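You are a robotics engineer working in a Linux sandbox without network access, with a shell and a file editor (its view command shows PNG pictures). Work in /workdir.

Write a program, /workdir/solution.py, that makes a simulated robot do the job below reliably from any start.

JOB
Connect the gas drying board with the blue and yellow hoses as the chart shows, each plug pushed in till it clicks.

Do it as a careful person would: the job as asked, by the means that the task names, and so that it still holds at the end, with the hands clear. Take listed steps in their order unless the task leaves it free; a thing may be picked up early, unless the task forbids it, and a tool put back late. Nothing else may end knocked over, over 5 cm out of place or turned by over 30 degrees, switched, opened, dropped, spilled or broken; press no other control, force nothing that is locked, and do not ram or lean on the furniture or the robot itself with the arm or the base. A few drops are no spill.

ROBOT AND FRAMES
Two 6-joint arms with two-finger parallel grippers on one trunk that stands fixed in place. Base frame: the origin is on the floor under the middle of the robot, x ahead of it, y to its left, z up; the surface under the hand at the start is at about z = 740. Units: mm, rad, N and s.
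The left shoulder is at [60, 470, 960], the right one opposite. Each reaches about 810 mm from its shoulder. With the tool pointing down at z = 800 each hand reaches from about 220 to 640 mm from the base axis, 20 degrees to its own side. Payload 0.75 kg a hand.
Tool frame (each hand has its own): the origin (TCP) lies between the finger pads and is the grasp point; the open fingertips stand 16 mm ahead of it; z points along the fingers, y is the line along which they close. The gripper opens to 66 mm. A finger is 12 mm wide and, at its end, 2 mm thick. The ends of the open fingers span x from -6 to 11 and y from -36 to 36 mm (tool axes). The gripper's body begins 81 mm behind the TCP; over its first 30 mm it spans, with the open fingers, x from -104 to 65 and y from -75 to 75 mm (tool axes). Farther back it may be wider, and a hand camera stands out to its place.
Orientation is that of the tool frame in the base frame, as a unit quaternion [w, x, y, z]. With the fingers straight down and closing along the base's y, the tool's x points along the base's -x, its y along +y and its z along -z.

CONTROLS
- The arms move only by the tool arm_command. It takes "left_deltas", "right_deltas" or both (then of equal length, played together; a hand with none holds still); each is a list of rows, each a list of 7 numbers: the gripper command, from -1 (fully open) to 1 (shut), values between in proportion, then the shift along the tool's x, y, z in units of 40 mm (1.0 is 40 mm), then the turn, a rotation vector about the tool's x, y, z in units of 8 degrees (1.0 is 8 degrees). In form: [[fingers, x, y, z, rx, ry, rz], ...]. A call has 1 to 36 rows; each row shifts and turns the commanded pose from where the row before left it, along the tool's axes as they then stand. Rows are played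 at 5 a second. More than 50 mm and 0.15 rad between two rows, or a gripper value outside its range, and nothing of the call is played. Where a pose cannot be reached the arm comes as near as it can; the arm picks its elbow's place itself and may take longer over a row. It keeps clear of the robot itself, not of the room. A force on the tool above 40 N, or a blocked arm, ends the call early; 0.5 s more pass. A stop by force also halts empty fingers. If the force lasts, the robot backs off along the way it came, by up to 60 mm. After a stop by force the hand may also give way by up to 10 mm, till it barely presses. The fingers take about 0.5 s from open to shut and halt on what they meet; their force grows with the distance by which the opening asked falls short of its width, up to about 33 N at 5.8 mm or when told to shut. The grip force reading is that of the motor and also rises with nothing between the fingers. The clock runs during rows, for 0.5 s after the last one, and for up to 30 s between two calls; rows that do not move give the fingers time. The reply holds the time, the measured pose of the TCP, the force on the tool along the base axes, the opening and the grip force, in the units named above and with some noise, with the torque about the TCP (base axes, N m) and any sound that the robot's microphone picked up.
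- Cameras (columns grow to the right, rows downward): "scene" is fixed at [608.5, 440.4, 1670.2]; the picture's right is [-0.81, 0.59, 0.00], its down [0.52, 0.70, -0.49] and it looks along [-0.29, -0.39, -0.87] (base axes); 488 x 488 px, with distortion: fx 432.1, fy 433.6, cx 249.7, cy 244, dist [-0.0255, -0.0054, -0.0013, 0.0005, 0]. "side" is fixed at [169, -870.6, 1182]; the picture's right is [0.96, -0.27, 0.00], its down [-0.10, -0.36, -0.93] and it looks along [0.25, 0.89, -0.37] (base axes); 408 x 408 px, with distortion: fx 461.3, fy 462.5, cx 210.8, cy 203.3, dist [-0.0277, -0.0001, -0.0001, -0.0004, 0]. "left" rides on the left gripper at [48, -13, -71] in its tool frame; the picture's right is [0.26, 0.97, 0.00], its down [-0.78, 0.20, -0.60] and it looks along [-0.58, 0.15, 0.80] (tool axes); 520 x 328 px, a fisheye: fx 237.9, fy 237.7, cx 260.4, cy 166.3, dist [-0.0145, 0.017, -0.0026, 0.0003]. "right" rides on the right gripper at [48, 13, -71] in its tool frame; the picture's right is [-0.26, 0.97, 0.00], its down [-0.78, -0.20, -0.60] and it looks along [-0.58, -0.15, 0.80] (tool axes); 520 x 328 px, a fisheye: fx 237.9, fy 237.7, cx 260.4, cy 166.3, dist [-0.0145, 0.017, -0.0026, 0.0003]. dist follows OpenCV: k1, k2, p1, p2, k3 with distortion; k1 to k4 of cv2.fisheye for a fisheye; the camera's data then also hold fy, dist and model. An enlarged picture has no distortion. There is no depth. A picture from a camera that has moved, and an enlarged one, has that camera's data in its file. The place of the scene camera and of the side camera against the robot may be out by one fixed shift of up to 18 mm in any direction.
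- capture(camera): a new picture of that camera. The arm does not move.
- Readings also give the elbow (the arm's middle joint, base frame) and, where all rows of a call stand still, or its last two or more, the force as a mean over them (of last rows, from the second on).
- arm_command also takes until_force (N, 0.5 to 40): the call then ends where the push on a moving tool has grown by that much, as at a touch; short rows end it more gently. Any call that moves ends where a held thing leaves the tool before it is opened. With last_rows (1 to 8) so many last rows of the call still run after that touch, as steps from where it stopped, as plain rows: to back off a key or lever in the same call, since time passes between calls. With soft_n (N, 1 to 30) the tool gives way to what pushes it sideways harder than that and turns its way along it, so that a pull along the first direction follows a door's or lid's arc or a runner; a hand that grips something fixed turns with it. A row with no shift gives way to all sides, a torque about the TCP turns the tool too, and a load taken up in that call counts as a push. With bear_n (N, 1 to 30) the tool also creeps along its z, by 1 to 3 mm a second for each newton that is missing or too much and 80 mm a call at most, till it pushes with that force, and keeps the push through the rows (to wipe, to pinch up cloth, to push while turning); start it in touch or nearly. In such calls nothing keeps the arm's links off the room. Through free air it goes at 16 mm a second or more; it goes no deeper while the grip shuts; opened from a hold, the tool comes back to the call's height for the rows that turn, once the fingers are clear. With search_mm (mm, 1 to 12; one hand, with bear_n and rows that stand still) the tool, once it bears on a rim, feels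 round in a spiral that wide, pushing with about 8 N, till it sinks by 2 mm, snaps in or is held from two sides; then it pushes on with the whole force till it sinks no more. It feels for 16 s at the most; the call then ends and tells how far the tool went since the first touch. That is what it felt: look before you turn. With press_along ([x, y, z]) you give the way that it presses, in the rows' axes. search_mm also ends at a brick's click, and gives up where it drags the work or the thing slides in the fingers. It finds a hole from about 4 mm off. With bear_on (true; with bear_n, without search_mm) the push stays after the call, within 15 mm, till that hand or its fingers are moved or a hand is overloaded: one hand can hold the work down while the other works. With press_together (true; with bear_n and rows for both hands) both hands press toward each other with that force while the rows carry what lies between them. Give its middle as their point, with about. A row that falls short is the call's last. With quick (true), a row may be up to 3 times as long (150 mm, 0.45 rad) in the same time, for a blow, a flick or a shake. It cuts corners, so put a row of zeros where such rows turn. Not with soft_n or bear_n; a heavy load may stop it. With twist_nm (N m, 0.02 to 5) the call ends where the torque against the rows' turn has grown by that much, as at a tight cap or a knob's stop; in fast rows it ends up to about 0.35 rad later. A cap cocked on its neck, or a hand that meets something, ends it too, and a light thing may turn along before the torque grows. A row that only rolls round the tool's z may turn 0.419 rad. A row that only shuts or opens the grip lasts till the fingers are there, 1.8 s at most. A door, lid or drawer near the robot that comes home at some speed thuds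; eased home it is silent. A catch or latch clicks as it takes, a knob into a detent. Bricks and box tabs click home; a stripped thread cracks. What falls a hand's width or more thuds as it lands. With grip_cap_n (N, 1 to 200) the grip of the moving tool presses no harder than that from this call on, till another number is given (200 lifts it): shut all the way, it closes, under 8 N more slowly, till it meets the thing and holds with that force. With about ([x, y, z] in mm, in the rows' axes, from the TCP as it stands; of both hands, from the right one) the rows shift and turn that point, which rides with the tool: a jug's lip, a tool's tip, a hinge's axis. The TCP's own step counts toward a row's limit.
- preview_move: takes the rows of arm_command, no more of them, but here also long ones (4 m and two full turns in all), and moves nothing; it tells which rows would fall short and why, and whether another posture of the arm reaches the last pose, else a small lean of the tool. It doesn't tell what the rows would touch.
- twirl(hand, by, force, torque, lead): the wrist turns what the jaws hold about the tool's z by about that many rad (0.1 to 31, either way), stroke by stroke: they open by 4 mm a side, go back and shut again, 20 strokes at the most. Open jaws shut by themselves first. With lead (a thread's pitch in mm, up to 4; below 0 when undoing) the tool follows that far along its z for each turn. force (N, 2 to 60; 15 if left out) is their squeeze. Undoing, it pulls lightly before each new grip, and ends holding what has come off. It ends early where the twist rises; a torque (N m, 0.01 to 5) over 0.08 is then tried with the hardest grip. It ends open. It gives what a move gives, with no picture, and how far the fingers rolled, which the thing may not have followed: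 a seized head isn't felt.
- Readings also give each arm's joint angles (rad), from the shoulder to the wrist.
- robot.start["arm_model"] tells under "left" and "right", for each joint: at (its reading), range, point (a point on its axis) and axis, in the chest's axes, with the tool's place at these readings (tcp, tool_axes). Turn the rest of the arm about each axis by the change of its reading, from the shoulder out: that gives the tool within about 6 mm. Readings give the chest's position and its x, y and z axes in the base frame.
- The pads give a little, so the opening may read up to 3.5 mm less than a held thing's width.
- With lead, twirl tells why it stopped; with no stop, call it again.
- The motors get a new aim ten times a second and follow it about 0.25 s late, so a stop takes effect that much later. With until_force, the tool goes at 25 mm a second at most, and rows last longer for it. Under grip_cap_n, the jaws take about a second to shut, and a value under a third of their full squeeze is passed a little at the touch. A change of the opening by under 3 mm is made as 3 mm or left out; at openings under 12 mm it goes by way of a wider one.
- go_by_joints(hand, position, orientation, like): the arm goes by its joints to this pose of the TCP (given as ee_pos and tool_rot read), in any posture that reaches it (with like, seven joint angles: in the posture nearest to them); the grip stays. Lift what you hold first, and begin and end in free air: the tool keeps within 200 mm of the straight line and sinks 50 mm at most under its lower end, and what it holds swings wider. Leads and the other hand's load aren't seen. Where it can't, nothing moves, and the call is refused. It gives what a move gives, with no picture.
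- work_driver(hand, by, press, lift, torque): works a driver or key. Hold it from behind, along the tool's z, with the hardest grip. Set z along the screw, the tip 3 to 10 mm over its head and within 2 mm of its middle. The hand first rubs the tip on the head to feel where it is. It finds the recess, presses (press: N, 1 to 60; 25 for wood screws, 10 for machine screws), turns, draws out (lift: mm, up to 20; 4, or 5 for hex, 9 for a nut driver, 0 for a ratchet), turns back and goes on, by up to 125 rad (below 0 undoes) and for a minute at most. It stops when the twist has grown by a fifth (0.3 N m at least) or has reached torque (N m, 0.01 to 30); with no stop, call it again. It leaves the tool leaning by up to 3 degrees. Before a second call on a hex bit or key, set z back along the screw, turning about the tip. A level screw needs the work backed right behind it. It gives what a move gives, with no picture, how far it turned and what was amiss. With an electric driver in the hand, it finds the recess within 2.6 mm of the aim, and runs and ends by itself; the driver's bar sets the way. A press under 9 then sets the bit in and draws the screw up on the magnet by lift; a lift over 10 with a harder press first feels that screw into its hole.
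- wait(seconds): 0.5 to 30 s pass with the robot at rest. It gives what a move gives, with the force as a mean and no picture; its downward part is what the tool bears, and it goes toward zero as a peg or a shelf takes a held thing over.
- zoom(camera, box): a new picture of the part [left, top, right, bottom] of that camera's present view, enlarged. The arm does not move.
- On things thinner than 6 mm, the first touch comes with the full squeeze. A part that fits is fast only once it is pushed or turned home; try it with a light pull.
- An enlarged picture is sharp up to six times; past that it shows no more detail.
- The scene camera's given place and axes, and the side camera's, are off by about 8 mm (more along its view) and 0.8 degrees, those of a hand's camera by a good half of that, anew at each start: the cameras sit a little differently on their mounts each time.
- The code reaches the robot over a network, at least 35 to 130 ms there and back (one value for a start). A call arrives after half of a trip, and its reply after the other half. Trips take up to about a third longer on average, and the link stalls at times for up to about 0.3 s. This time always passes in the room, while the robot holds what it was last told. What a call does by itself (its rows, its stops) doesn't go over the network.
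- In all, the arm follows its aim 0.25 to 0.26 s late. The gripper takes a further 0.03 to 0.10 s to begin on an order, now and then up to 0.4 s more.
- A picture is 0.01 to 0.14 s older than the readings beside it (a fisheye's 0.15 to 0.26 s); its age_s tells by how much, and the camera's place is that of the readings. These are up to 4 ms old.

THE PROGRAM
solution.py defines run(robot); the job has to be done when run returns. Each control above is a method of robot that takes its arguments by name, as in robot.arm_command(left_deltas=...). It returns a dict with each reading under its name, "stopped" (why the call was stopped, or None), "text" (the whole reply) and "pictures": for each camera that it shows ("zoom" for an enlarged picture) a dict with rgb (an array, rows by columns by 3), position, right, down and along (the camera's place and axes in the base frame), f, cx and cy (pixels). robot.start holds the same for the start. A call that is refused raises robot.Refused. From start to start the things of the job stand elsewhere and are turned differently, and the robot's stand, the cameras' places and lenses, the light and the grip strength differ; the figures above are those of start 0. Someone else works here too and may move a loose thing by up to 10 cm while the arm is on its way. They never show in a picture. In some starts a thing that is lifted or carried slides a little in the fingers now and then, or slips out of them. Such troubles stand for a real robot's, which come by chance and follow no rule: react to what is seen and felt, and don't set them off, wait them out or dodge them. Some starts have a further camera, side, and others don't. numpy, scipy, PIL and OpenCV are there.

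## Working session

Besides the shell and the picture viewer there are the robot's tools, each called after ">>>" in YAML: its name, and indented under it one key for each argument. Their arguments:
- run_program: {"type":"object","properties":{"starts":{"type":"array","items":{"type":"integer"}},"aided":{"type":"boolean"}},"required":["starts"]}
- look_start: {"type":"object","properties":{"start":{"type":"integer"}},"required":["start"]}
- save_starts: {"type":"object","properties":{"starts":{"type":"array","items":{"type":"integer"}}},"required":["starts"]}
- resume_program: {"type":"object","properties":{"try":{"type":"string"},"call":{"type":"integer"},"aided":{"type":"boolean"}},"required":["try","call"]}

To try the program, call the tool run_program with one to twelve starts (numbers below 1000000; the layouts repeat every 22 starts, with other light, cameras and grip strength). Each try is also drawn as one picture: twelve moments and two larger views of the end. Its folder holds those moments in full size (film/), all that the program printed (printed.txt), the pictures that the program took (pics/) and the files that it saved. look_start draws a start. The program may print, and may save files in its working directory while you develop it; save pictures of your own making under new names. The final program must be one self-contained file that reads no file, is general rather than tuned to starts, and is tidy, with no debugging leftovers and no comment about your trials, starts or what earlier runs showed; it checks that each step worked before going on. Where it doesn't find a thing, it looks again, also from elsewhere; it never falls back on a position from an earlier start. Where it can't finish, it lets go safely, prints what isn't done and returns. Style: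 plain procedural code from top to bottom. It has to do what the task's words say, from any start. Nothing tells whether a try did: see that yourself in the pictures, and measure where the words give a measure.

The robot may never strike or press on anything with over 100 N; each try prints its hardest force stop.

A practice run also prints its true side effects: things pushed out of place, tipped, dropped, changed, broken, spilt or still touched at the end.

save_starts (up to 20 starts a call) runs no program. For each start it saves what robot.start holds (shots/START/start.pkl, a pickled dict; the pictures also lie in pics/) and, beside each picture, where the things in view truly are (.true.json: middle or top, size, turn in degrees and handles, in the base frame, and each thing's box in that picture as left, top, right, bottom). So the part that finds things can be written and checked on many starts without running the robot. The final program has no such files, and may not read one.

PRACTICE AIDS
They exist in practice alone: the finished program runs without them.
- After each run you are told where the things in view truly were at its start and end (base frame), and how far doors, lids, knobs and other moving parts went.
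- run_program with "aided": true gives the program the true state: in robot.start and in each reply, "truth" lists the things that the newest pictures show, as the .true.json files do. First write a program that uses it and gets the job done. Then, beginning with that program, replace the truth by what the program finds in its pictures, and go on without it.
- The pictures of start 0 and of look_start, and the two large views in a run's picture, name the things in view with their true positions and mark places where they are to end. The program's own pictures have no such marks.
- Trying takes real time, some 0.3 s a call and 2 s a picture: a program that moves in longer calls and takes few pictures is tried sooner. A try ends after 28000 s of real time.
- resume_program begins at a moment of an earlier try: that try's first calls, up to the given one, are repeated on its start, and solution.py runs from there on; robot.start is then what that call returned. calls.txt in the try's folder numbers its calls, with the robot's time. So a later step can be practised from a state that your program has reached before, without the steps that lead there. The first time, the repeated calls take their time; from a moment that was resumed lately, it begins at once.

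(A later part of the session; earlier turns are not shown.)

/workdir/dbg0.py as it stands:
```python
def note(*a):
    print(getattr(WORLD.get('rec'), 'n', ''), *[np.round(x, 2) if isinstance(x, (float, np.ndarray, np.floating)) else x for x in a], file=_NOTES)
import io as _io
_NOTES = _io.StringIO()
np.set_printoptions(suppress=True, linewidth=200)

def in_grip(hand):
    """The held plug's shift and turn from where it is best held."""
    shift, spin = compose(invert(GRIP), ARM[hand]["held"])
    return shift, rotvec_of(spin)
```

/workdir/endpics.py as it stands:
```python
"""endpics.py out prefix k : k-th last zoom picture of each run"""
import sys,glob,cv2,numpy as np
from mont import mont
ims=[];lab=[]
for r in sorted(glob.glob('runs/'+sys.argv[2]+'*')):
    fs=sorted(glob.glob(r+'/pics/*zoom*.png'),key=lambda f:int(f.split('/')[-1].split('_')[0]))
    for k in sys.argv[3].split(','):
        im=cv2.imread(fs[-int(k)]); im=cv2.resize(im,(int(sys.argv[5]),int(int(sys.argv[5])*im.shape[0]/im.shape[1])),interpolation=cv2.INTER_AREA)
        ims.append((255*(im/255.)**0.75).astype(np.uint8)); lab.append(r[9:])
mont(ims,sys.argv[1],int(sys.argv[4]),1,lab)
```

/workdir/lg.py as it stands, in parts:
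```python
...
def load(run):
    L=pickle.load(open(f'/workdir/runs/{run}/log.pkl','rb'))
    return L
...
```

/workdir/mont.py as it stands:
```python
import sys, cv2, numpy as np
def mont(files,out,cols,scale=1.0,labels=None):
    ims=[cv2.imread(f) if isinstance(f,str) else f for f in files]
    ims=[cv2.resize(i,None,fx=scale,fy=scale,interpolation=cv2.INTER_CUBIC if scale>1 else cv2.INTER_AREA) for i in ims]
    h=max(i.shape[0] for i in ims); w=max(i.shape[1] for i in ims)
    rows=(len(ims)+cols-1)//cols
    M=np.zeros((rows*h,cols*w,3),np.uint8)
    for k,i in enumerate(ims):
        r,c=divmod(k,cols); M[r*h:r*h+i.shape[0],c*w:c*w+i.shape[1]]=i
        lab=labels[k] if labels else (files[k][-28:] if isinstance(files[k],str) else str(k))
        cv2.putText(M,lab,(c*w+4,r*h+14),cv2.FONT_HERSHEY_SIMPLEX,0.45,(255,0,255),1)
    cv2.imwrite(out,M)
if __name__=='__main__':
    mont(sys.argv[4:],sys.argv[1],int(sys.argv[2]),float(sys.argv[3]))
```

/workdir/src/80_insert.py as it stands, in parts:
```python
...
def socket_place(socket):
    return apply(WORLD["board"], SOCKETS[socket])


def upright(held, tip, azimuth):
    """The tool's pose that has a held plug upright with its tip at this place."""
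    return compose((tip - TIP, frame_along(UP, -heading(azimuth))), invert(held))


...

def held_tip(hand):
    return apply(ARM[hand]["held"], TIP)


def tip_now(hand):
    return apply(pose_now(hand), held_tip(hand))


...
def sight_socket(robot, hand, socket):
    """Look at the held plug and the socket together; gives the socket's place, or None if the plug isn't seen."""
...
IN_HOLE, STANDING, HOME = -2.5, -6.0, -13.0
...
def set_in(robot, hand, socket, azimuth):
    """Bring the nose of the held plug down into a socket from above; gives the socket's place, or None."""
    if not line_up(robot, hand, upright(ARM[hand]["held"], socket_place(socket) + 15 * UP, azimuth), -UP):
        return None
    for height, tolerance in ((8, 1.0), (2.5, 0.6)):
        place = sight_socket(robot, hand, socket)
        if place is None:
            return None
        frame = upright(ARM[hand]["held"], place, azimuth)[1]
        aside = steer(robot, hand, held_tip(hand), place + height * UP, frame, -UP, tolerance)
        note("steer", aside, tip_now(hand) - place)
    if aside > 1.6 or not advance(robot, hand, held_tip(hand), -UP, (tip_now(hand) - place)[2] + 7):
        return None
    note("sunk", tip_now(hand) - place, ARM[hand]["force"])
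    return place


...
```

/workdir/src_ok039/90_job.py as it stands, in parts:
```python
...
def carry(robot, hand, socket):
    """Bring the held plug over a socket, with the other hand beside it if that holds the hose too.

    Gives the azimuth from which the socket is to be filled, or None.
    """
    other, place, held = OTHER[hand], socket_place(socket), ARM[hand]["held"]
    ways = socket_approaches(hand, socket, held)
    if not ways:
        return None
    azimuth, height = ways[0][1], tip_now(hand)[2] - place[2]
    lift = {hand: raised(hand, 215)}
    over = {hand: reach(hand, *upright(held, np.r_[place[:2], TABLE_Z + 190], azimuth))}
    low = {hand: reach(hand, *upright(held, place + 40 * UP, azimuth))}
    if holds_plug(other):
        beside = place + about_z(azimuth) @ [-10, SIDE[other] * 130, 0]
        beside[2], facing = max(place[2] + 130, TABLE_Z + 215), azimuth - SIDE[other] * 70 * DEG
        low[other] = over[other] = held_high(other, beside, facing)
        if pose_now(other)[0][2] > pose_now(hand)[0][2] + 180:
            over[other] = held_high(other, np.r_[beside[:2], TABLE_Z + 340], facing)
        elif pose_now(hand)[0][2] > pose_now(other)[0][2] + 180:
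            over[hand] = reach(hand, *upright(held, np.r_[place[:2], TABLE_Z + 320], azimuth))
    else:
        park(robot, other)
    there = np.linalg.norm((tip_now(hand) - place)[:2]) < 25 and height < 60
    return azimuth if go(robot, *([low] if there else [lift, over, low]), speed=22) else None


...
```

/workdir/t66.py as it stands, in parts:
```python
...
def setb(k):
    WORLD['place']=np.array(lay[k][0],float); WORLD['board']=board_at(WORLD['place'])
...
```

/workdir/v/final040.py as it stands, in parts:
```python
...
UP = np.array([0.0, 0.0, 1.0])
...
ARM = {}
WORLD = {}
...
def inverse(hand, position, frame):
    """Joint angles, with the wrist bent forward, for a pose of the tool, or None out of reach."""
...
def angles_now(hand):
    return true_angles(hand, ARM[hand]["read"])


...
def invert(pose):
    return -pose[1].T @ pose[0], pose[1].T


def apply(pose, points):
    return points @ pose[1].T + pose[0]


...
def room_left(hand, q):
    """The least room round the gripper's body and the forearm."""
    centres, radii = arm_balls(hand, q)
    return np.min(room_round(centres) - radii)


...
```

```bash
cd /workdir && cat src/70_pick.py && cat t66.py && ls runs 2>/dev/null | tail -5; ls | head -150 | tr '\n' ' '
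```

```text
# ---------------------------------------------------------------- taking plugs

# A held plug points 55 degrees from the fingers toward the camera, which then sees its nose.
GRIP_TILT = 55 * DEG
GRIP_AXIS = -np.array([np.sin(GRIP_TILT), 0, np.cos(GRIP_TILT)])
GRIP = np.array([2.0, 0, 8.5]) - 3 * GRIP_AXIS, frame_along(GRIP_AXIS, [0, 0, -1])


def grasp_pose(middle, axis, across):
    """The tool's pose for holding a plug, with the hand on the side that across points to."""
    return compose((middle, frame_along(axis, across)), invert(GRIP))


def table_grasps(hand, plug):
    """Ways to take a lying plug as (cost, twist, lean), the straightest first."""
    grasps = []
    for twist, lean in itertools.product(np.arange(-30, 31, 5) * DEG, repeat=2):
        position, frame = table_grasp(plug, twist, lean)
        low, high = posture(hand, position, frame), posture(hand, position + 70 * UP, frame)
        if low is not None and high is not None and room_left(hand, low) > 0:
            grasps.append((np.hypot(twist, 0.8 * lean), twist, lean))
    return sorted(grasps)


def table_grasp(plug, twist, lean):
    axis = heading(azimuth_of(plug[1][:, 2]) + twist)
    return grasp_pose(plug[0], axis, turn(lean * axis) @ UP)


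def see_again(robot, hand, plug, colour, extent):
    """The plug of this colour that lies nearest to where one was seen, or None."""
    view = look_at(robot, hand, plug[0], 0.45)
    found = plugs_on_table(view, colour, plug[0], (extent, extent))
    return min(found, key=lambda pose: np.linalg.norm(pose[0] - plug[0]), default=None)


def misses_at(plug):
    """How often a plug could not be taken from this place."""
    return sum(np.linalg.norm(plug[0] - place) < 15 for place in WORLD["missed"])


def holds_plug(hand):
    return 10.5 < ARM[hand]["width"] < 15.5


def close_on_plug(robot, hand, opening):
    """Shut the fingers, and open them again unless a plug is between them."""
    grip(robot, hand, 0)
    ARM[hand]["held"] = GRIP
    note("closed", hand, ARM[hand]["width"])
    if not holds_plug(hand):
        grip(robot, hand, opening)
    return holds_plug(hand)


def side_step(plug, others):
    """The shift of the hand that brings a finger down between a lying plug and one that lies close beside it."""
    offsets = [apply(invert(plug), other[0]) for other in others]
    return plug[1][:, 1] * sum(y / 2 - 12 * np.sign(y) for _, y, z in offsets if 10 < abs(y) < 24 and abs(z) < 22)


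def pick_up(robot, hand, plug, colour, aside):
    """Take a plug from the table, with the hand shifted aside; tells whether it is in the fingers."""
    set_opening(hand, 32)
    for height, extent in ((65, 30), (22, 12)):
        grasps = table_grasps(hand, plug)
        if not grasps:
            return False
        _, twist, lean = grasps[0]
        position, frame = table_grasp(plug, twist, lean)
        if height > 50:
            arrived = go(robot, {hand: reach(hand, position + height * UP, frame)})
        else:
            arrived = line_up(robot, hand, (position + height * UP, frame), -UP)
        plug = see_again(robot, hand, plug, colour, extent) if arrived else None
        if plug is None:
            return False
    set_opening(hand, 22 + 22 * abs(np.sin(twist)))
    if steer(robot, hand, GRIP[0], plug[0] + aside + 10 * UP, table_grasp(plug, twist, lean)[1], -UP, 0.9) > 3:
        return False
    # Where the hand leans, its lower finger meets the table sooner.
    lowest = plug[0][2] + 0.3 + PLUG_RADIUS * abs(np.sin(lean))
    advance(robot, hand, GRIP[0], -UP, apply(pose_now(hand), GRIP[0])[2] - lowest)
    note("down", apply(pose_now(hand), GRIP[0]) - plug[0], ARM[hand]["force"])
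    if not close_on_plug(robot, hand, 27):
        return False
    position, frame = pose_now(hand)
    go(robot, {hand: reach(hand, position + 35 * UP, frame)}, speed=12)
    see_held(robot, hand)
    return holds_plug(hand)


def held_outline(eye):
    """A plug's outline without the flanks that the fingers touch."""
    edges = plug_outline(eye)
    return edges[(np.hypot(edges[:, 0], edges[:, 1]) < 6.5) | (np.abs(edges[:, 2] - 1.4) > 10.4)]


def fit_held(view):
    """Find how the plug sits in the fingers; tells whether it was seen there."""
    hand = view["hand"]
    last = compose(invert(true_mount(hand)), ARM[hand]["held"])
    shifts = np.array([(x, y, z) for x in range(-6, 7, 2) for y in (-0.5, 0, 0.5) for z in np.arange(-12, 12.1, 0.4)])
    best = (0, last)
    for lean in np.arange(-30, 31, 6) * DEG:
        pose = last[0], last[1] @ about_y(lean)
        edges = moved(held_outline(invert(pose)[0]), pose)
        pixels = project(view, edges[:, None, :3] + shifts @ last[1].T)
        scores = edge_strength(view, pixels, edge_pixels(view, edges)[1][:, None])[0].mean(axis=0)
        scores *= 1 - 0.3 * abs(lean) - 0.01 * np.linalg.norm(shifts, axis=1)
        if scores.max() > best[0]:
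            best = scores.max(), (pose[0] + last[1] @ shifts[scores.argmax()], pose[1])
    x, _, share = fit_outline([view], held_outline, lambda _, x: compose(best[1], nudge(np.r_[x, 0])),
                              np.array([2, 0.6, 2, 0.015, 0.07]), (4, 3, 2.5, 2, 2))
    unmoved = fit_outline([view], held_outline, lambda *_: last, np.ones(1), (2,))[2]
    # Where a hose hides part of the plug, only a clearly better fit shows that it has slid.
    if share > np.clip(unmoved + 0.1, 0.35, 0.62):
        ARM[hand]["held"] = compose(true_mount(hand), best[1], nudge(np.r_[x, 0]))
    note("held", hand, share, unmoved, *in_grip(hand))
    return max(share, unmoved) > 0.35


def see_held(robot, hand):
    return holds_plug(hand) and fit_held(look_at(robot, hand, apply(pose_now(hand), GRIP[0]), 0.45))


def hanging_plug(view, colour, around, extent):
    """The pose of the plug that hangs within the extent of a place, with its x axis toward the camera, or None."""
    eye = camera_of(view)[0]
    back, distance = heading(azimuth_of(eye - around)), np.linalg.norm(eye - around)
    line = np.arange(-extent, extent + 1, 1.5)
    depths = np.linspace(-extent, extent, 2 * int(np.ceil(extent / distance / 0.1)) + 1)
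    middles = around + np.array(list(itertools.product(depths, line, line))) @ np.array([back, np.cross(UP, back), UP])
    axes = np.array([turn(lean * DEG * back) @ UP for lean in range(-64, 65, 8)])
    guesses = plug_guesses(view, colour, middles, axes, 0.7)[:3]
    if not guesses:
        return None
    spans = np.geomspace(max(2.5 * view["focal"][0] / distance, 2.5), 2, 5)

    def may_hang(middle):
        """Near the place, and well above the plugs that are in their sockets."""
        return np.linalg.norm(middle - around) < 1.3 * extent + 20 and middle[2] > TABLE_Z + REAR_TOP + 65

    def best_fit(starts, scales):
        fits = [fit_plug([view], (eye + scale * (middle - eye), frame_along(axis, back)),
                         (0.06 * distance, 3, 3, 0.15, 0.15), spans) for middle, axis in starts for scale in scales]
        return max([(plug, share * may_hang(plug[0])) for plug, share in fits], key=lambda fit: fit[1])

    starts = [(around, UP)] + [(middle, lean) for middle, axis in guesses for lean in (axis, UP)]
    plug, share = best_fit(starts, (0.76, 0.84, 0.92, 1, 1.1))
    if share < 0.65:
        # On a kinked hose the plug also leans toward the camera or away from it.
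        starts = [(middle, turn(lean * unit(np.cross(axis, middle - eye))) @ axis)
                  for middle, axis in [(plug[0], plug[1][:, 2]), *guesses[:2]] for lean in (-0.6, -0.3, 0, 0.3, 0.6)]
        plug, share = best_fit(starts, (0.85, 1, 1.15))
        plug, share = best_fit([(plug[0], plug[1][:, 2])], (0.95, 1, 1.05))
    note("hanging", len(guesses), 0, share, plug[0], plug[1][:, 2])
    return plug if share > 0.45 else None


def hanging_grasp(hand, plug, azimuth):
    """The tool's pose for taking a hanging plug; the fingers put right some of what it leans to their sides."""
    ahead, aside, up = about_z(-azimuth) @ plug[1][:, 2]
    aside -= np.clip(aside, -0.3, 0.3)
    for share in np.linspace(1, 0, 6):
        position, frame = grasp_pose(plug[0], about_z(azimuth) @ [share * ahead, share * aside, up], -heading(azimuth))
        ends = [posture(hand, position - back * heading(azimuth), frame) for back in (0, 65)]
        if all(q is not None and room_left(hand, q) > 0 for q in ends):
            break
    return position, frame


def easy_azimuth(hand, place, wanted):
    """The azimuth nearest to the wanted one from which the hand comes easily to an upright plug."""
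    def cost(azimuth):
        ends = [posture(hand, *upright(GRIP, place + TIP - back * heading(azimuth), azimuth)) for back in (0, 70)]
        if any(q is None for q in ends):
            return np.inf
        return abs(azimuth - wanted) + 4 * max(0.65 - min(q[4] for q in ends), 0)

    return min([wanted, *np.arange(-100, 101, 5) * DEG], key=cost)


def find_hanging(robot, hand, place, colour, azimuth):
    """Look for a plug that hangs near a place, from a little higher and then from elsewhere."""
    set_opening(hand, FULL_OPENING)
    for back, aside, higher in ((110, 0, 30), (130, 45, 50), (130, -45, 20)):
        tip = place + TIP - back * heading(azimuth) + aside * heading(azimuth + np.pi / 2) + higher * UP
        if not go(robot, {hand: reach(hand, *upright(GRIP, tip, azimuth))}) or not holds_plug(OTHER[hand]):
            break
        plug = hanging_plug(look_at(robot, hand, place, 0.55), colour, place, 75)
        if plug is not None:
            return plug
    return None


def close_in(robot, hand, plug, colour, azimuth):
    """Come up to a hanging plug until two looks at it agree; gives its pose, or None."""
    set_opening(hand, 36)
    for back, extent in ((50, 24), (20, 14), (20, 14), (20, 14)):
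        position, frame = hanging_grasp(hand, plug, azimuth)
        if not line_up(robot, hand, (position - back * heading(azimuth), frame), heading(azimuth)):
            break
        last, plug = plug, hanging_plug(look_at(robot, hand, plug[0], 0.45), colour, plug[0], extent)
        if plug is None or (back < 30 and np.linalg.norm(plug[0] - last[0]) < 5):
            return plug
    return None


def catch(robot, hand, place, colour):
    """Take the plug that hangs near this place; tells whether it is in the fingers."""
    azimuth = easy_azimuth(hand, place, -SIDE[hand] * 30 * DEG)
    plug = find_hanging(robot, hand, place, colour, azimuth)
    plug = plug and close_in(robot, hand, plug, colour, azimuth)
    if plug is None:
        return False
    if steer(robot, hand, GRIP[0], plug[0], hanging_grasp(hand, plug, azimuth)[1], heading(azimuth), 1.3) > 4:
        return False
    if close_on_plug(robot, hand, 36):
        see_held(robot, hand)
    return holds_plug(hand)


import lg,pickle,numpy as np,json
np.set_printoptions(precision=1,suppress=True,linewidth=200)
G=lg.src(open('dbg0.py').read()); globals().update({k:v for k,v in G.items() if not k.startswith('__')})
L=lg.load('041_start141'); read_arms(lg.Fake(lg.dec(L[0][2])))
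lay=pickle.load(open('v/layouts.pkl','rb')); 
def setb(k):
    WORLD['place']=np.array(lay[k][0],float); WORLD['board']=board_at(WORLD['place'])
if __name__=='__main__':
    print([lay[k][0].round(2).tolist() for k in range(22)]); setb(9); print(socket_place('AIR A'))
    for n in (644,648):
        p=json.load(open(f'runs/040_start141/pics/{n}_zoom.json'))
        tool=compose((np.array(p['position']),picture_axes(p)),invert(ARM['left']['mount'])); q=inverse('left',*tool)
        c,r=arm_balls('left',q); print(n,q,'tilt',np.arccos(-tool[1][2,2])/DEG); room=room_round(c)-r
        for k in np.argsort(room)[:4]: print('  ',k,c[k],r[k],room[k].round(1))
    for lean in (0,-10,-15,-20,-25):
        held=compose(GRIP,nudge([-3,0,1,0,lean*DEG,0])); bad=[]
        for k in range(22):
            setb(k)
            for s in SOCKETS:
                if all(not socket_approaches(h,s,held) for h in HANDS): bad.append((k,s))
        print(lean,len(bad),bad[:10])
040_start149
040_start150
041_start141
041_start143
041_start146
NOTES.md a1.py calls.py dbg.py dbg0.py dev.py e1.py e10.py e11.py e12.py e13.py e14.py e15.py e16.py e2.py e3.py e4.py e5.py e6.py e7.py e8.py e9.py endpics.py final.py geo.py kin.py lg.py mk.sh mkr.sh mont.py o1.txt p1.py p2.py p3.py pf.py pics pics.py rp.py runs shots sm.py sm2.py solution.py src src_ctx3 src_ctx4 src_ctx6 src_ok029 src_ok036 src_ok039 start0 t1.py t10.py t11.py t12.py t13.py t14.py t15.py t16.py t17.py t18.py t19.py t2.py t20.py t21.py t22.py t22b.py t23.py t24.py t25.py t26.py t27.py t28.py t29.py t3.py t30.py t31.py t32.py t33.py t34.py t35.py t36.py t37.py t38.py t39.py t4.py t40.py t41.py t42.py t43.py t44.py t45.py t46.py t47.py t48.py t49.py t5.py t50.py t51.py t52.py t53.py t54.py t55.py t56.py t57.py t58.py t59.py t6.py t60.py t61.py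 t62.py t63.py t64.py t65.py t66.py t7.py t8.py t9.py v 
```

```bash
cd /workdir && cp -r src src_ok040 && cat pf.py; for s in 143 146; do echo == $s; ls runs/040_start$s; grep -n -i -B2 -A2 "stop" runs/040_start$s/calls.txt | cut -c1-260 | head -20; done
```

```text
"""pf.py out cols size run from to : montage of a run's pics by number"""
import sys,glob,cv2,json,numpy as np
from mont import mont
out,cols,size,run,a,b=sys.argv[1:7]; size=int(size); ims=[];lab=[]
for f in sorted(glob.glob(f'runs/{run}/pics/*.png'),key=lambda f:int(f.split('/')[-1].split('_')[0])):
    n=int(f.split('/')[-1].split('_')[0])
    if int(a)<=n<=int(b):
        im=cv2.imread(f); im=cv2.resize(im,(size,int(size*im.shape[0]/im.shape[1])),interpolation=cv2.INTER_AREA)
        p=json.load(open(f[:-3]+'json'))['position']
        ims.append((255*(im/255.)**0.75).astype(np.uint8)); lab.append(f'{n} '+' '.join(str(int(x)) for x in p))
mont(ims,out,int(cols),1,lab)
== 143
calls.txt
film
film.png
pics
printed.txt
solution.py
== 146
calls.txt
film
film.png
pics
printed.txt
solution.py
```

```bash
cd /workdir && python endpics.py v/a.png 040 3 4 430; ls runs/040_start143/pics | tail -5; head -c 600 runs/040_start143/calls.txt
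```

```text
580_zoom.png
582_zoom.json
582_zoom.png
584_zoom.json
584_zoom.png
1 0.8 s go_by_joints
2 1.6 s go_by_joints
3 5.2 s arm_command
4 8.3 s arm_command
5 8.4 s capture
6 11.2 s arm_command
7 11.3 s capture
8 14.1 s arm_command
9 14.2 s capture
10 17.0 s arm_command
11 17.1 s capture
12 21.9 s arm_command
13 22.0 s capture
14 24.8 s arm_command
15 24.9 s capture
16 28.2 s arm_command
17 28.3 s capture
18 32.1 s arm_command
19 35.3 s arm_command
20 35.4 s capture
21 38.2 s arm_command
22 38.3 s capture
23 41.3 s arm_command
24 41.4 s capture
25 46.0 s arm_command
26 46.1 s capture
27 48.5 s arm_command
28 48.6 s capture
29 51.8 s arm_command
30 51.9 s capture
31 5
```

View /workdir/v/a.png

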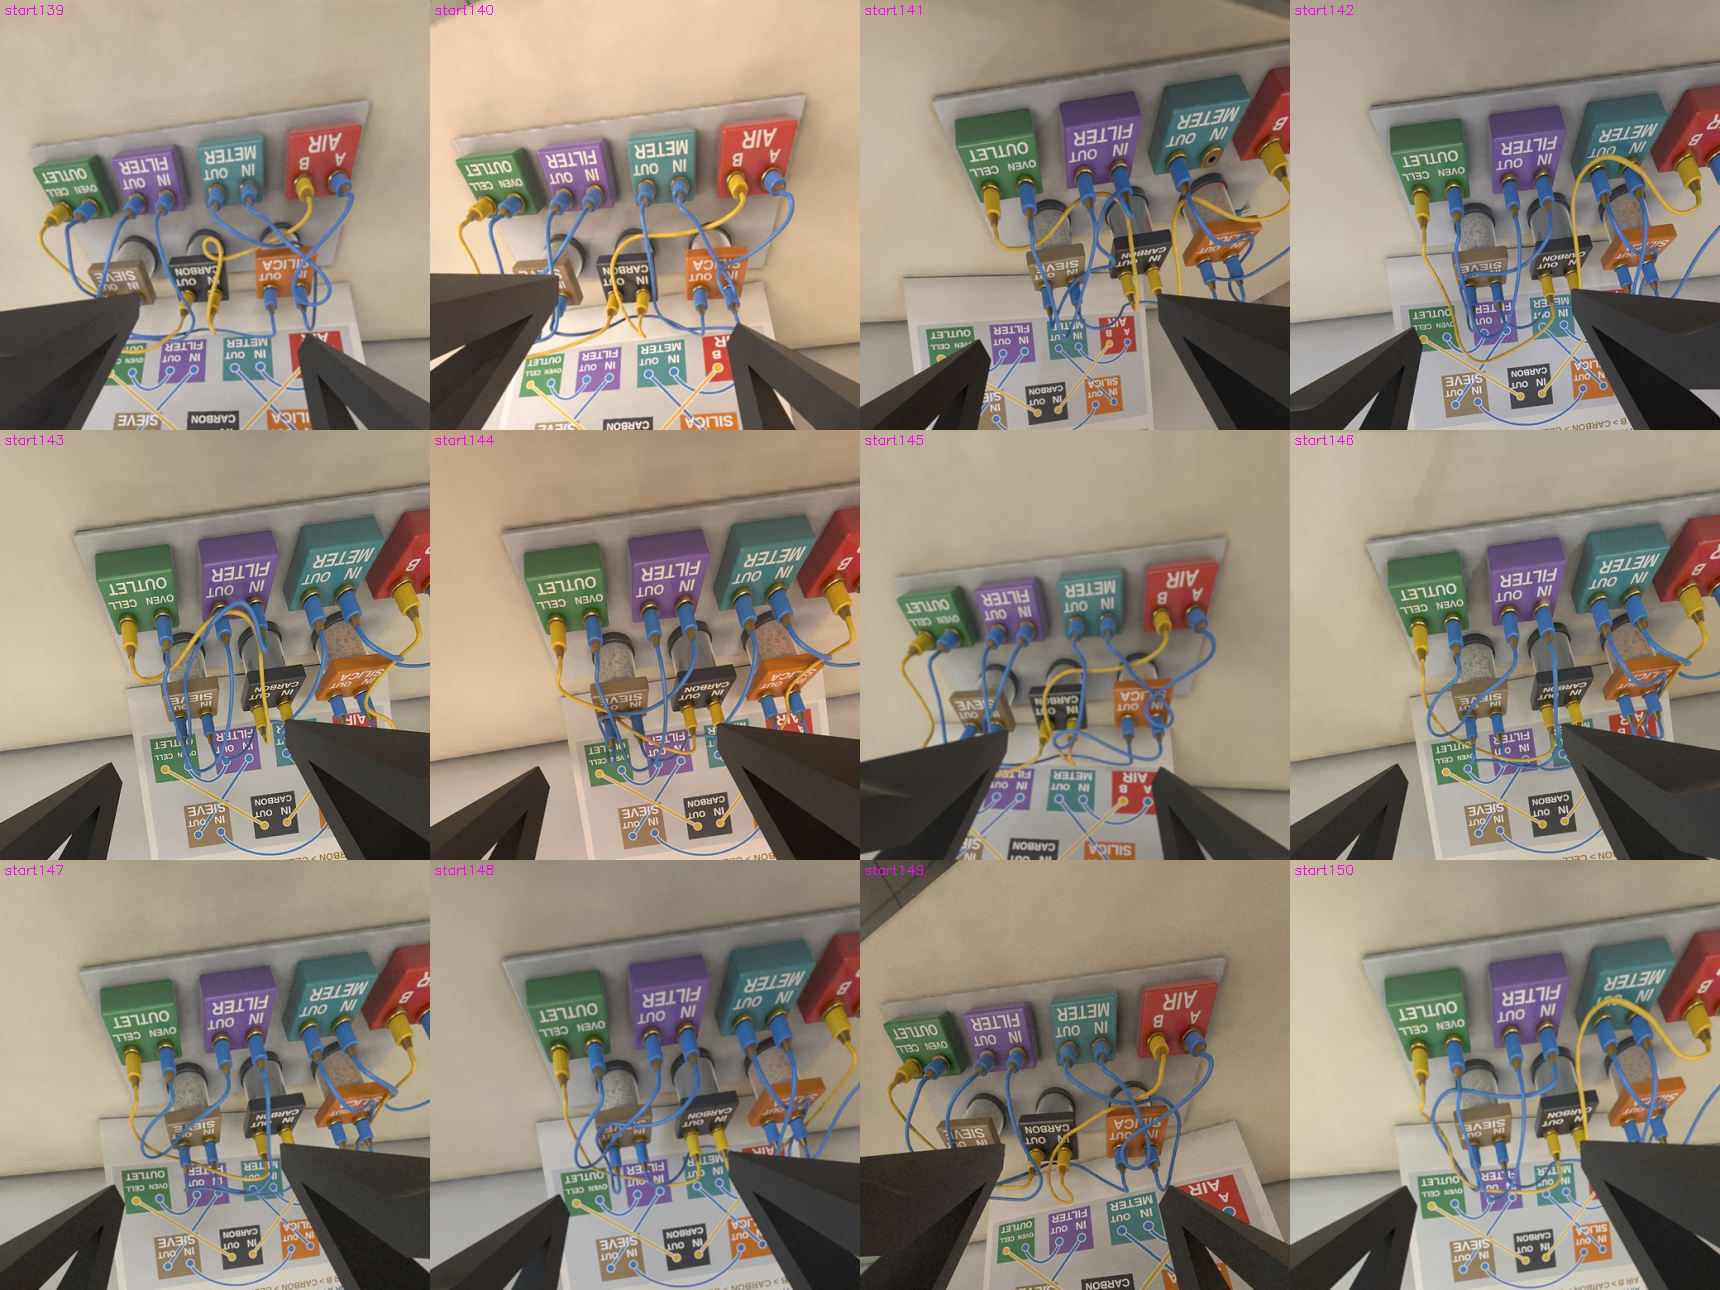

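```bash
cd /workdir && for s in 143 146 141; do echo == $s; grep -n -B6 -A3 "go_by" runs/040_start$s/calls.txt | cut -d- -f2- | cut -d: -f2- | awk 'NR>6' | head -24 | tr '\n' ';'; echo; tail -1 runs/040_start$s/calls.txt; awk '{print NF}' runs/040_start$s/calls.txt | sort | uniq -c; done
```

```text
== 143

531 994.2 s arm_command
    531 4
== 146

526 957.6 s arm_command
    526 4
== 141
592 1072.2 s arm_command;593 1073.2 s arm_command;594 1074.3 s arm_command;595 1075.3 s arm_command;596 1077.4 s arm_command;597 1078.2 s arm_command;598 1079.0 s go_by_joints;599 1084.4 s arm_command;600 1087.5 s arm_command;601 1087.6 s capture;-;708 1287.0 s arm_command;709 1287.9 s arm_command;710 1289.1 s arm_command;711 1292.1 s arm_command;712 1293.4 s arm_command;713 1294.3 s arm_command;714 1295.1 s go_by_joints;715 1296.7 s arm_command;716 1297.8 s arm_command;717 1298.6 s go_by_joints;718 1303.6 s arm_command;719 1306.6 s arm_command;720 1306.7 s capture;
810 1461.1 s arm_command
    810 4
```

```bash
cd /workdir && python - <<'EOF'
import re
p='src/80_insert.py'; s=open(p).read()
old='''def held_tip(hand):'''
new='''def has_room(hand, socket, azimuth):
    """Whether the hand has room to push the plug home from this azimuth, as it sits in the fingers now."""
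    q = inverse(hand, *upright(ARM[hand]["held"], socket_place(socket) + HOME * UP, azimuth))
    return q is not None and room_left(hand, q) > -3


def held_tip(hand):'''
assert old in s; s=s.replace(old,new,1)
old='''        place = sight_socket(robot, hand, socket)
        if place is None:
            return None
        frame = upright'''
new='''        place = sight_socket(robot, hand, socket)
        note("room", has_room(hand, socket, azimuth))
        if place is None or not has_room(hand, socket, azimuth):
            return None
        frame = upright'''
assert old in s; s=s.replace(old,new,1)
open(p,'w').write(s)
p='src/90_job.py'; s=open(p).read()
old='''    azimuth, height = ways[0][1], tip_now(hand)[2] - place[2]
'''
new='''    azimuth, offset = ways[0][1], tip_now(hand) - place
'''
assert old in s; s=s.replace(old,new,1)
old='''    there = np.linalg.norm((tip_now(hand) - place)[:2]) < 25 and height < 60
'''
new='''    there = np.linalg.norm(offset[:2]) < 25 and offset[2] < 60 and np.abs(angles_now(hand) - low[hand]).max() < 0.35
'''
assert old in s; s=s.replace(old,new,1)
open(p,'w').write(s)
EOF
cat > t67.py <<'EOF'
from t66 import *
import glob,sys
for run,k in (('040_start143',143%22),('040_start146',146%22)):
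    setb(k); WORLD['plugged']=[]; rows=[]
    for f in sorted(glob.glob(f'runs/{run}/pics/*_zoom.json'),key=lambda f:int(f.split('/')[-1].split('_')[0])):
        p=json.load(open(f)); rows.append((int(f.split('/')[-1].split('_')[0]),np.array(p['position']).round().astype(int).tolist()))
    print(run,len(rows),list(json.load(open(f)).keys()))
    # group by visits low over the board
    out=[]
    for n,pos in rows:
        loc=apply(invert(WORLD['board']),np.array(pos,float))
        out.append(f'{n}:{loc[0]:.0f},{loc[1]:.0f},{loc[2]:.0f}')
    print(' '.join(out))
EOF
python t67.py
```

```text
040_start143 107 ['position', 'right', 'down', 'along', 'f', 'cx', 'cy', 'age_s']
44:70,309,330 46:82,293,161 49:88,294,124 56:81,294,120 63:-182,-74,273 66:-97,-37,243 68:-74,-29,240 73:-55,-23,238 77:7,-79,154 79:7,-79,146 91:7,-79,125 99:-5,64,147 101:-6,65,139 112:-7,66,118 119:54,-325,326 121:21,-256,166 124:24,-256,125 130:20,-256,125 136:-186,56,277 138:-99,0,268 140:-83,-7,255 144:-65,-15,256 148:-5,-21,151 151:-5,-19,143 163:-5,-18,123 170:-85,-149,99 173:-85,-148,87 183:-84,-148,66 190:71,308,329 192:25,313,162 194:28,312,122 201:23,312,125 207:-180,-74,273 209:-100,-22,251 212:-80,-14,248 216:-61,-9,247 219:8,-3,154 221:7,-3,146 231:8,-3,126 238:-96,99,97 241:-97,98,90 250:-97,99,71 257:71,309,327 259:-70,333,162 261:-70,333,118 268:-67,331,126 274:-180,-72,272 276:-104,-27,247 278:-79,-17,242 282:-60,-13,243 285:-83,16,97 287:-83,16,92 298:-83,17,70 305:-6,98,152 307:-6,99,146 318:-6,100,123 325:71,309,328 327:193,287,160 329:198,286,126 338:193,287,116 344:-182,-72,270 346:-102,-33,242 348:-76,-26,240 353:-56,-20,239 357:-80,43,99 361:-80,43,90 375:-80,43,70 383:-98,134,93 385:-99,134,85 397:-99,135,62 403:52,-325,327 405:95,-284,163 407:98,-283,126 413:95,-284,123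 418:-185,54,275 420:-91,-24,237 422:-66,-34,235 426:-48,-41,235 429:-92,-48,99 434:-93,-48,91 444:-93,-47,72 450:5,-114,150 454:5,-115,139 466:5,-114,120 472:53,-325,326 474:-63,-186,165 476:-58,-189,124 483:-63,-191,127 488:-188,54,276 490:-109,0,258 492:-86,-8,256 496:-67,-17,256 499:-91,-66,102 504:-92,-66,91 523:-92,-70,72 526:-109,-63,90 533:-92,-66,76 542:-92,-66,72 548:-88,-115,100 556:-85,-115,88 568:-85,-116,69 573:-196,100,280 575:-121,174,298 577:-87,55,365 580:-187,-115,272 582:-118,-184,289 584:-80,-65,355
040_start146 106 ['position', 'right', 'down', 'along', 'f', 'cx', 'cy', 'age_s']
43:28,315,323 45:-83,238,164 48:-79,237,126 54:-79,237,126 60:-201,-54,272 63:-120,-1,265 65:-100,7,247 70:-81,14,246 74:-17,-76,154 77:-18,-81,142 92:-16,-81,124 100:-4,76,150 103:-4,76,142 113:-4,77,122 120:62,-319,324 122:17,-309,162 125:18,-309,123 133:17,-308,123 140:-192,78,272 142:-118,46,242 144:-89,39,242 150:-71,31,242 153:-5,-2,153 157:-4,1,143 171:-6,-4,126 179:-107,-149,99 182:-109,-149,90 198:-108,-149,70 205:25,315,337 207:-26,295,177 209:-25,297,126 216:-24,296,138 221:-204,-68,291 223:-127,-25,263 225:-102,-17,258 229:-84,-7,260 232:-16,-0,152 236:-14,-3,145 244:-14,-3,124 251:-93,114,102 254:-93,115,89 266:-94,113,67 273:27,315,337 275:76,258,179 277:73,264,124 285:75,261,134 290:-202,-69,290 292:-115,-18,284 294:-99,-11,262 298:-81,-2,261 302:-103,25,101 304:-104,23,90 313:-103,24,71 320:-3,112,153 322:-4,111,146 334:-4,111,126 340:60,-320,324 342:-67,-261,163 344:-65,-262,120 350:-66,-262,126 356:-195,71,285 358:-114,24,257 360:-93,12,251 364:-73,9,250 368:-92,-9,99 372:-92,-10,90 381:-93,-10,71 388:-15,-113,153 390:-16,-113,148 402:-16,-114,124 409:61,-319,326 411:131,-296,159 413:138,-295,123 420:130,-295,118 425:-198,73,285 428:-111,35,246 430:-89,28,241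 434:-71,23,242 437:-91,-43,99 440:-92,-44,91 458:-93,-43,69 465:-108,-115,97 467:-109,-113,92 478:-107,-114,70 484:25,314,337 486:193,254,172 488:192,251,121 498:32,314,326 501:198,250,167 503:199,250,120 510:198,251,124 515:-207,-66,283 517:-120,-19,276 519:-104,-9,256 523:-84,-2,257 527:-103,42,97 529:-104,42,93 540:-103,41,71 547:-95,148,96 550:-95,147,90 565:-96,145,69 570:-199,113,275 572:-127,182,292 575:-209,-114,269 577:-135,-184,286 579:-98,-67,348
```

```bash
cd /workdir && python pf.py v/a.png 4 380 040_start143 496 548 && python pf.py v/b.png 4 380 040_start146 484 510; sed -n '/^4[0-9][0-9] /p' runs/040_start143/calls.txt | awk '{printf "%s:%s%s ",$1,$2,($4=="arm_command"?"":"Z")}' | cut -c1-1500
```

```text
400:757.0 401:757.1Z 402:758.7 403:759.7 404:760.7 405:760.8Z 406:762.2 407:763.2 408:764.2 409:766.2 410:767.6 411:769.2 412:771.0 413:774.6 414:776.2 415:778.4 416:778.5Z 417:780.2 418:782.0 419:785.6 420:786.8 421:790.8 422:790.9Z 423:794.0 424:794.1Z 425:796.4 426:796.4Z 427:797.9 428:798.9 429:799.9 430:801.9 431:803.5 432:805.2 433:805.3Z 434:813.6 435:819.8 436:823.0 437:823.1Z 438:826.1 439:826.2Z 440:828.6 441:828.7Z 442:830.5 443:831.5 444:833.1 445:833.2Z 446:839.0 447:841.2 448:841.3Z 449:842.9 450:843.9 451:844.9 452:845.9 453:846.0Z 454:847.4 455:849.6 456:851.2 457:852.8 458:854.4 459:858.0 460:859.5 461:863.1 462:864.5 463:868.1 464:869.5 465:873.1 466:874.5 467:878.1 468:879.7 469:881.6 470:883.4 471:883.5Z 472:885.7 473:887.9 474:888.0Z 475:890.0 476:891.2 477:892.4 478:893.4 479:894.4 480:896.0 481:896.1Z 482:897.9 483:899.5 484:901.1 485:904.8 486:906.1 487:909.7 488:911.9 489:912.0Z 490:913.8 491:915.8 492:920.9 493:928.7 494:930.9 495:931.0Z 496:933.1 497:935.3 498:936.5 499:937.5 
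```

View /workdir/v/a.png

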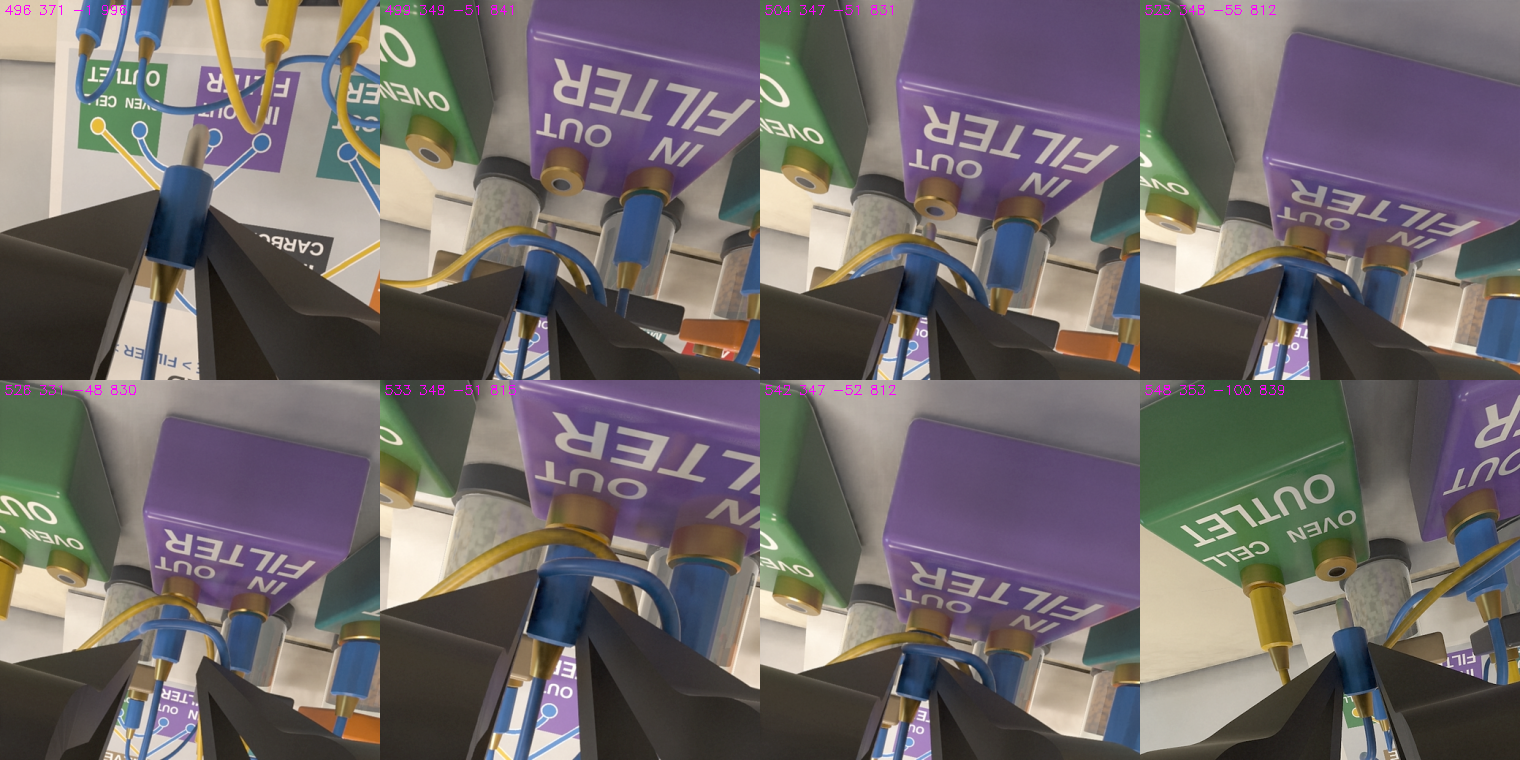

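View /workdir/v/b.png

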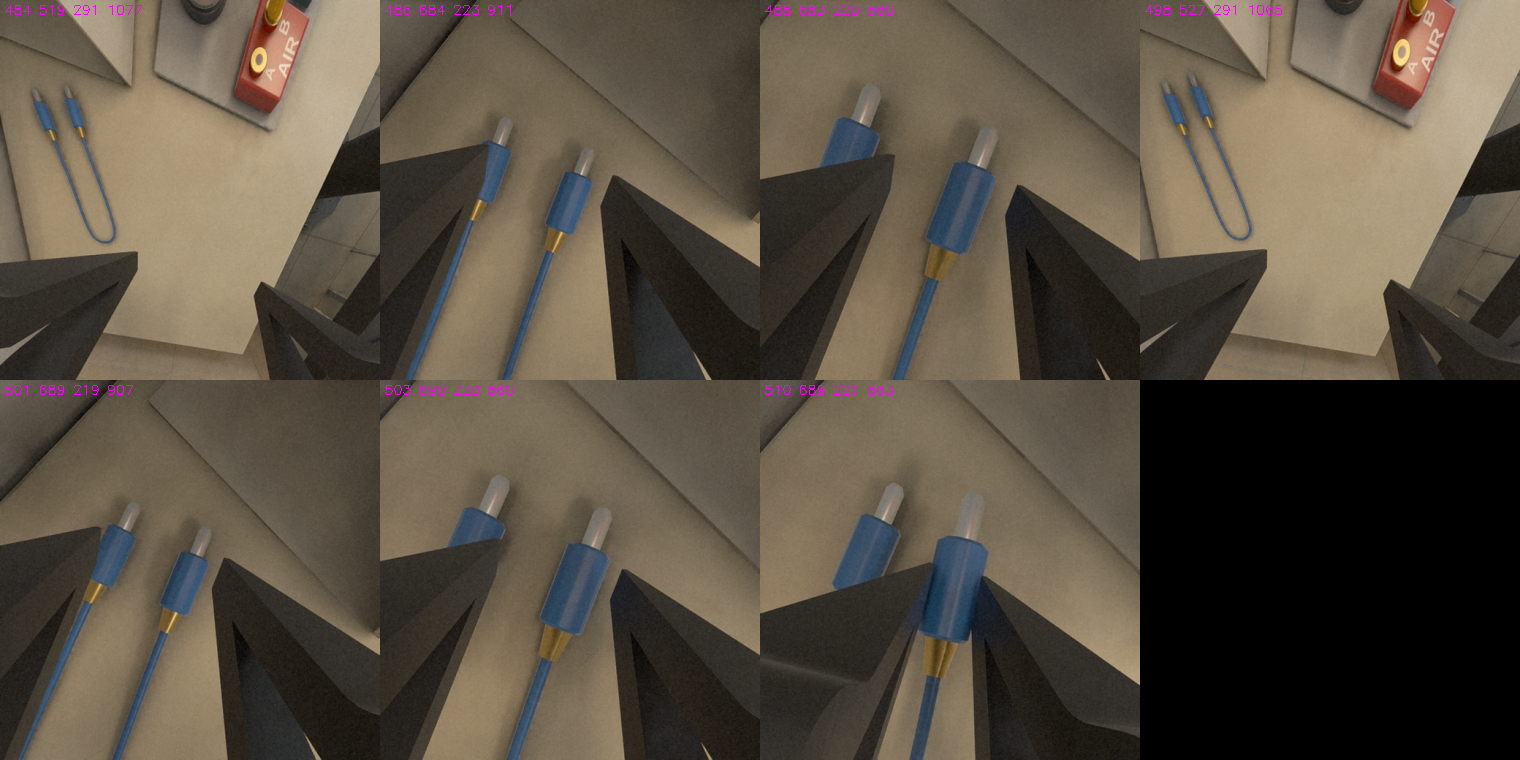

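```bash
cd /workdir && cat rp.py | head -60; cat mk.sh; cat e13.py
```

```text
"""replay a run through a program; hook(G) may patch; returns G"""
import lg, numpy as np
np.set_printoptions(precision=2,suppress=True,linewidth=200)
def replay(run,prog=None,upto=None,hook=None):
    if prog is None:
        G={}; s=open(f'/workdir/runs/{run}/solution.py').read(); s=s[:s.index('# ---- dev only')]; exec(compile(s,'SOL','exec'),G)
    else: G=lg.src(open(prog).read()+open('/workdir/dbg0.py').read() if prog else open('/workdir/dbg0.py').read())
    R=lg.Replay(run,upto); G['R']=R
    class N:
        n=property(lambda s:R.i)
    G['WORLD']['rec']=N()
    if hook: hook(G)
    try: G['run'](R)
    except lg.End as e: print(e)
    return G
#!/bin/sh
cd /workdir && cat src/*.py $1 dbg0.py dbg.py > solution.py && python -m pyflakes solution.py 2>/dev/null | grep -v "imported but" ; python -c "import ast;ast.parse(open('/workdir/solution.py').read())"

def snap(robot,cams=('scene',)):
    for c in cams:
        if c in robot.start['pictures']: robot.capture(camera=c)
```

```bash
cd /workdir && python - <<'EOF'
import pickle
lay=pickle.load(open('v/layouts.pkl','rb'))
print(sorted((round(float(lay[k][0][0])),k,round(float(lay[k][0][1])),round(float(lay[k][0][2])*57.3)) for k in range(22)))
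EOF
./mk.sh e13.py
```

```text
[(358, 9, -15, 2), (365, 18, -14, 8), (372, 7, 118, -4), (372, 10, 5, 3), (392, 0, -28, -7), (392, 16, -30, 2), (395, 4, -11, 2), (409, 8, 96, -7), (421, 20, 26, 12), (423, 13, 125, 6), (438, 6, 11, -1), (438, 11, 16, 1), (441, 12, -35, -2), (442, 21, 140, 4), (444, 2, 38, -4), (454, 17, 71, -17), (457, 19, 88, 8), (459, 15, -24, 6), (466, 3, -26, 1), (470, 1, 2, -7), (473, 5, 19, 3), (480, 14, -20, -3)]
```

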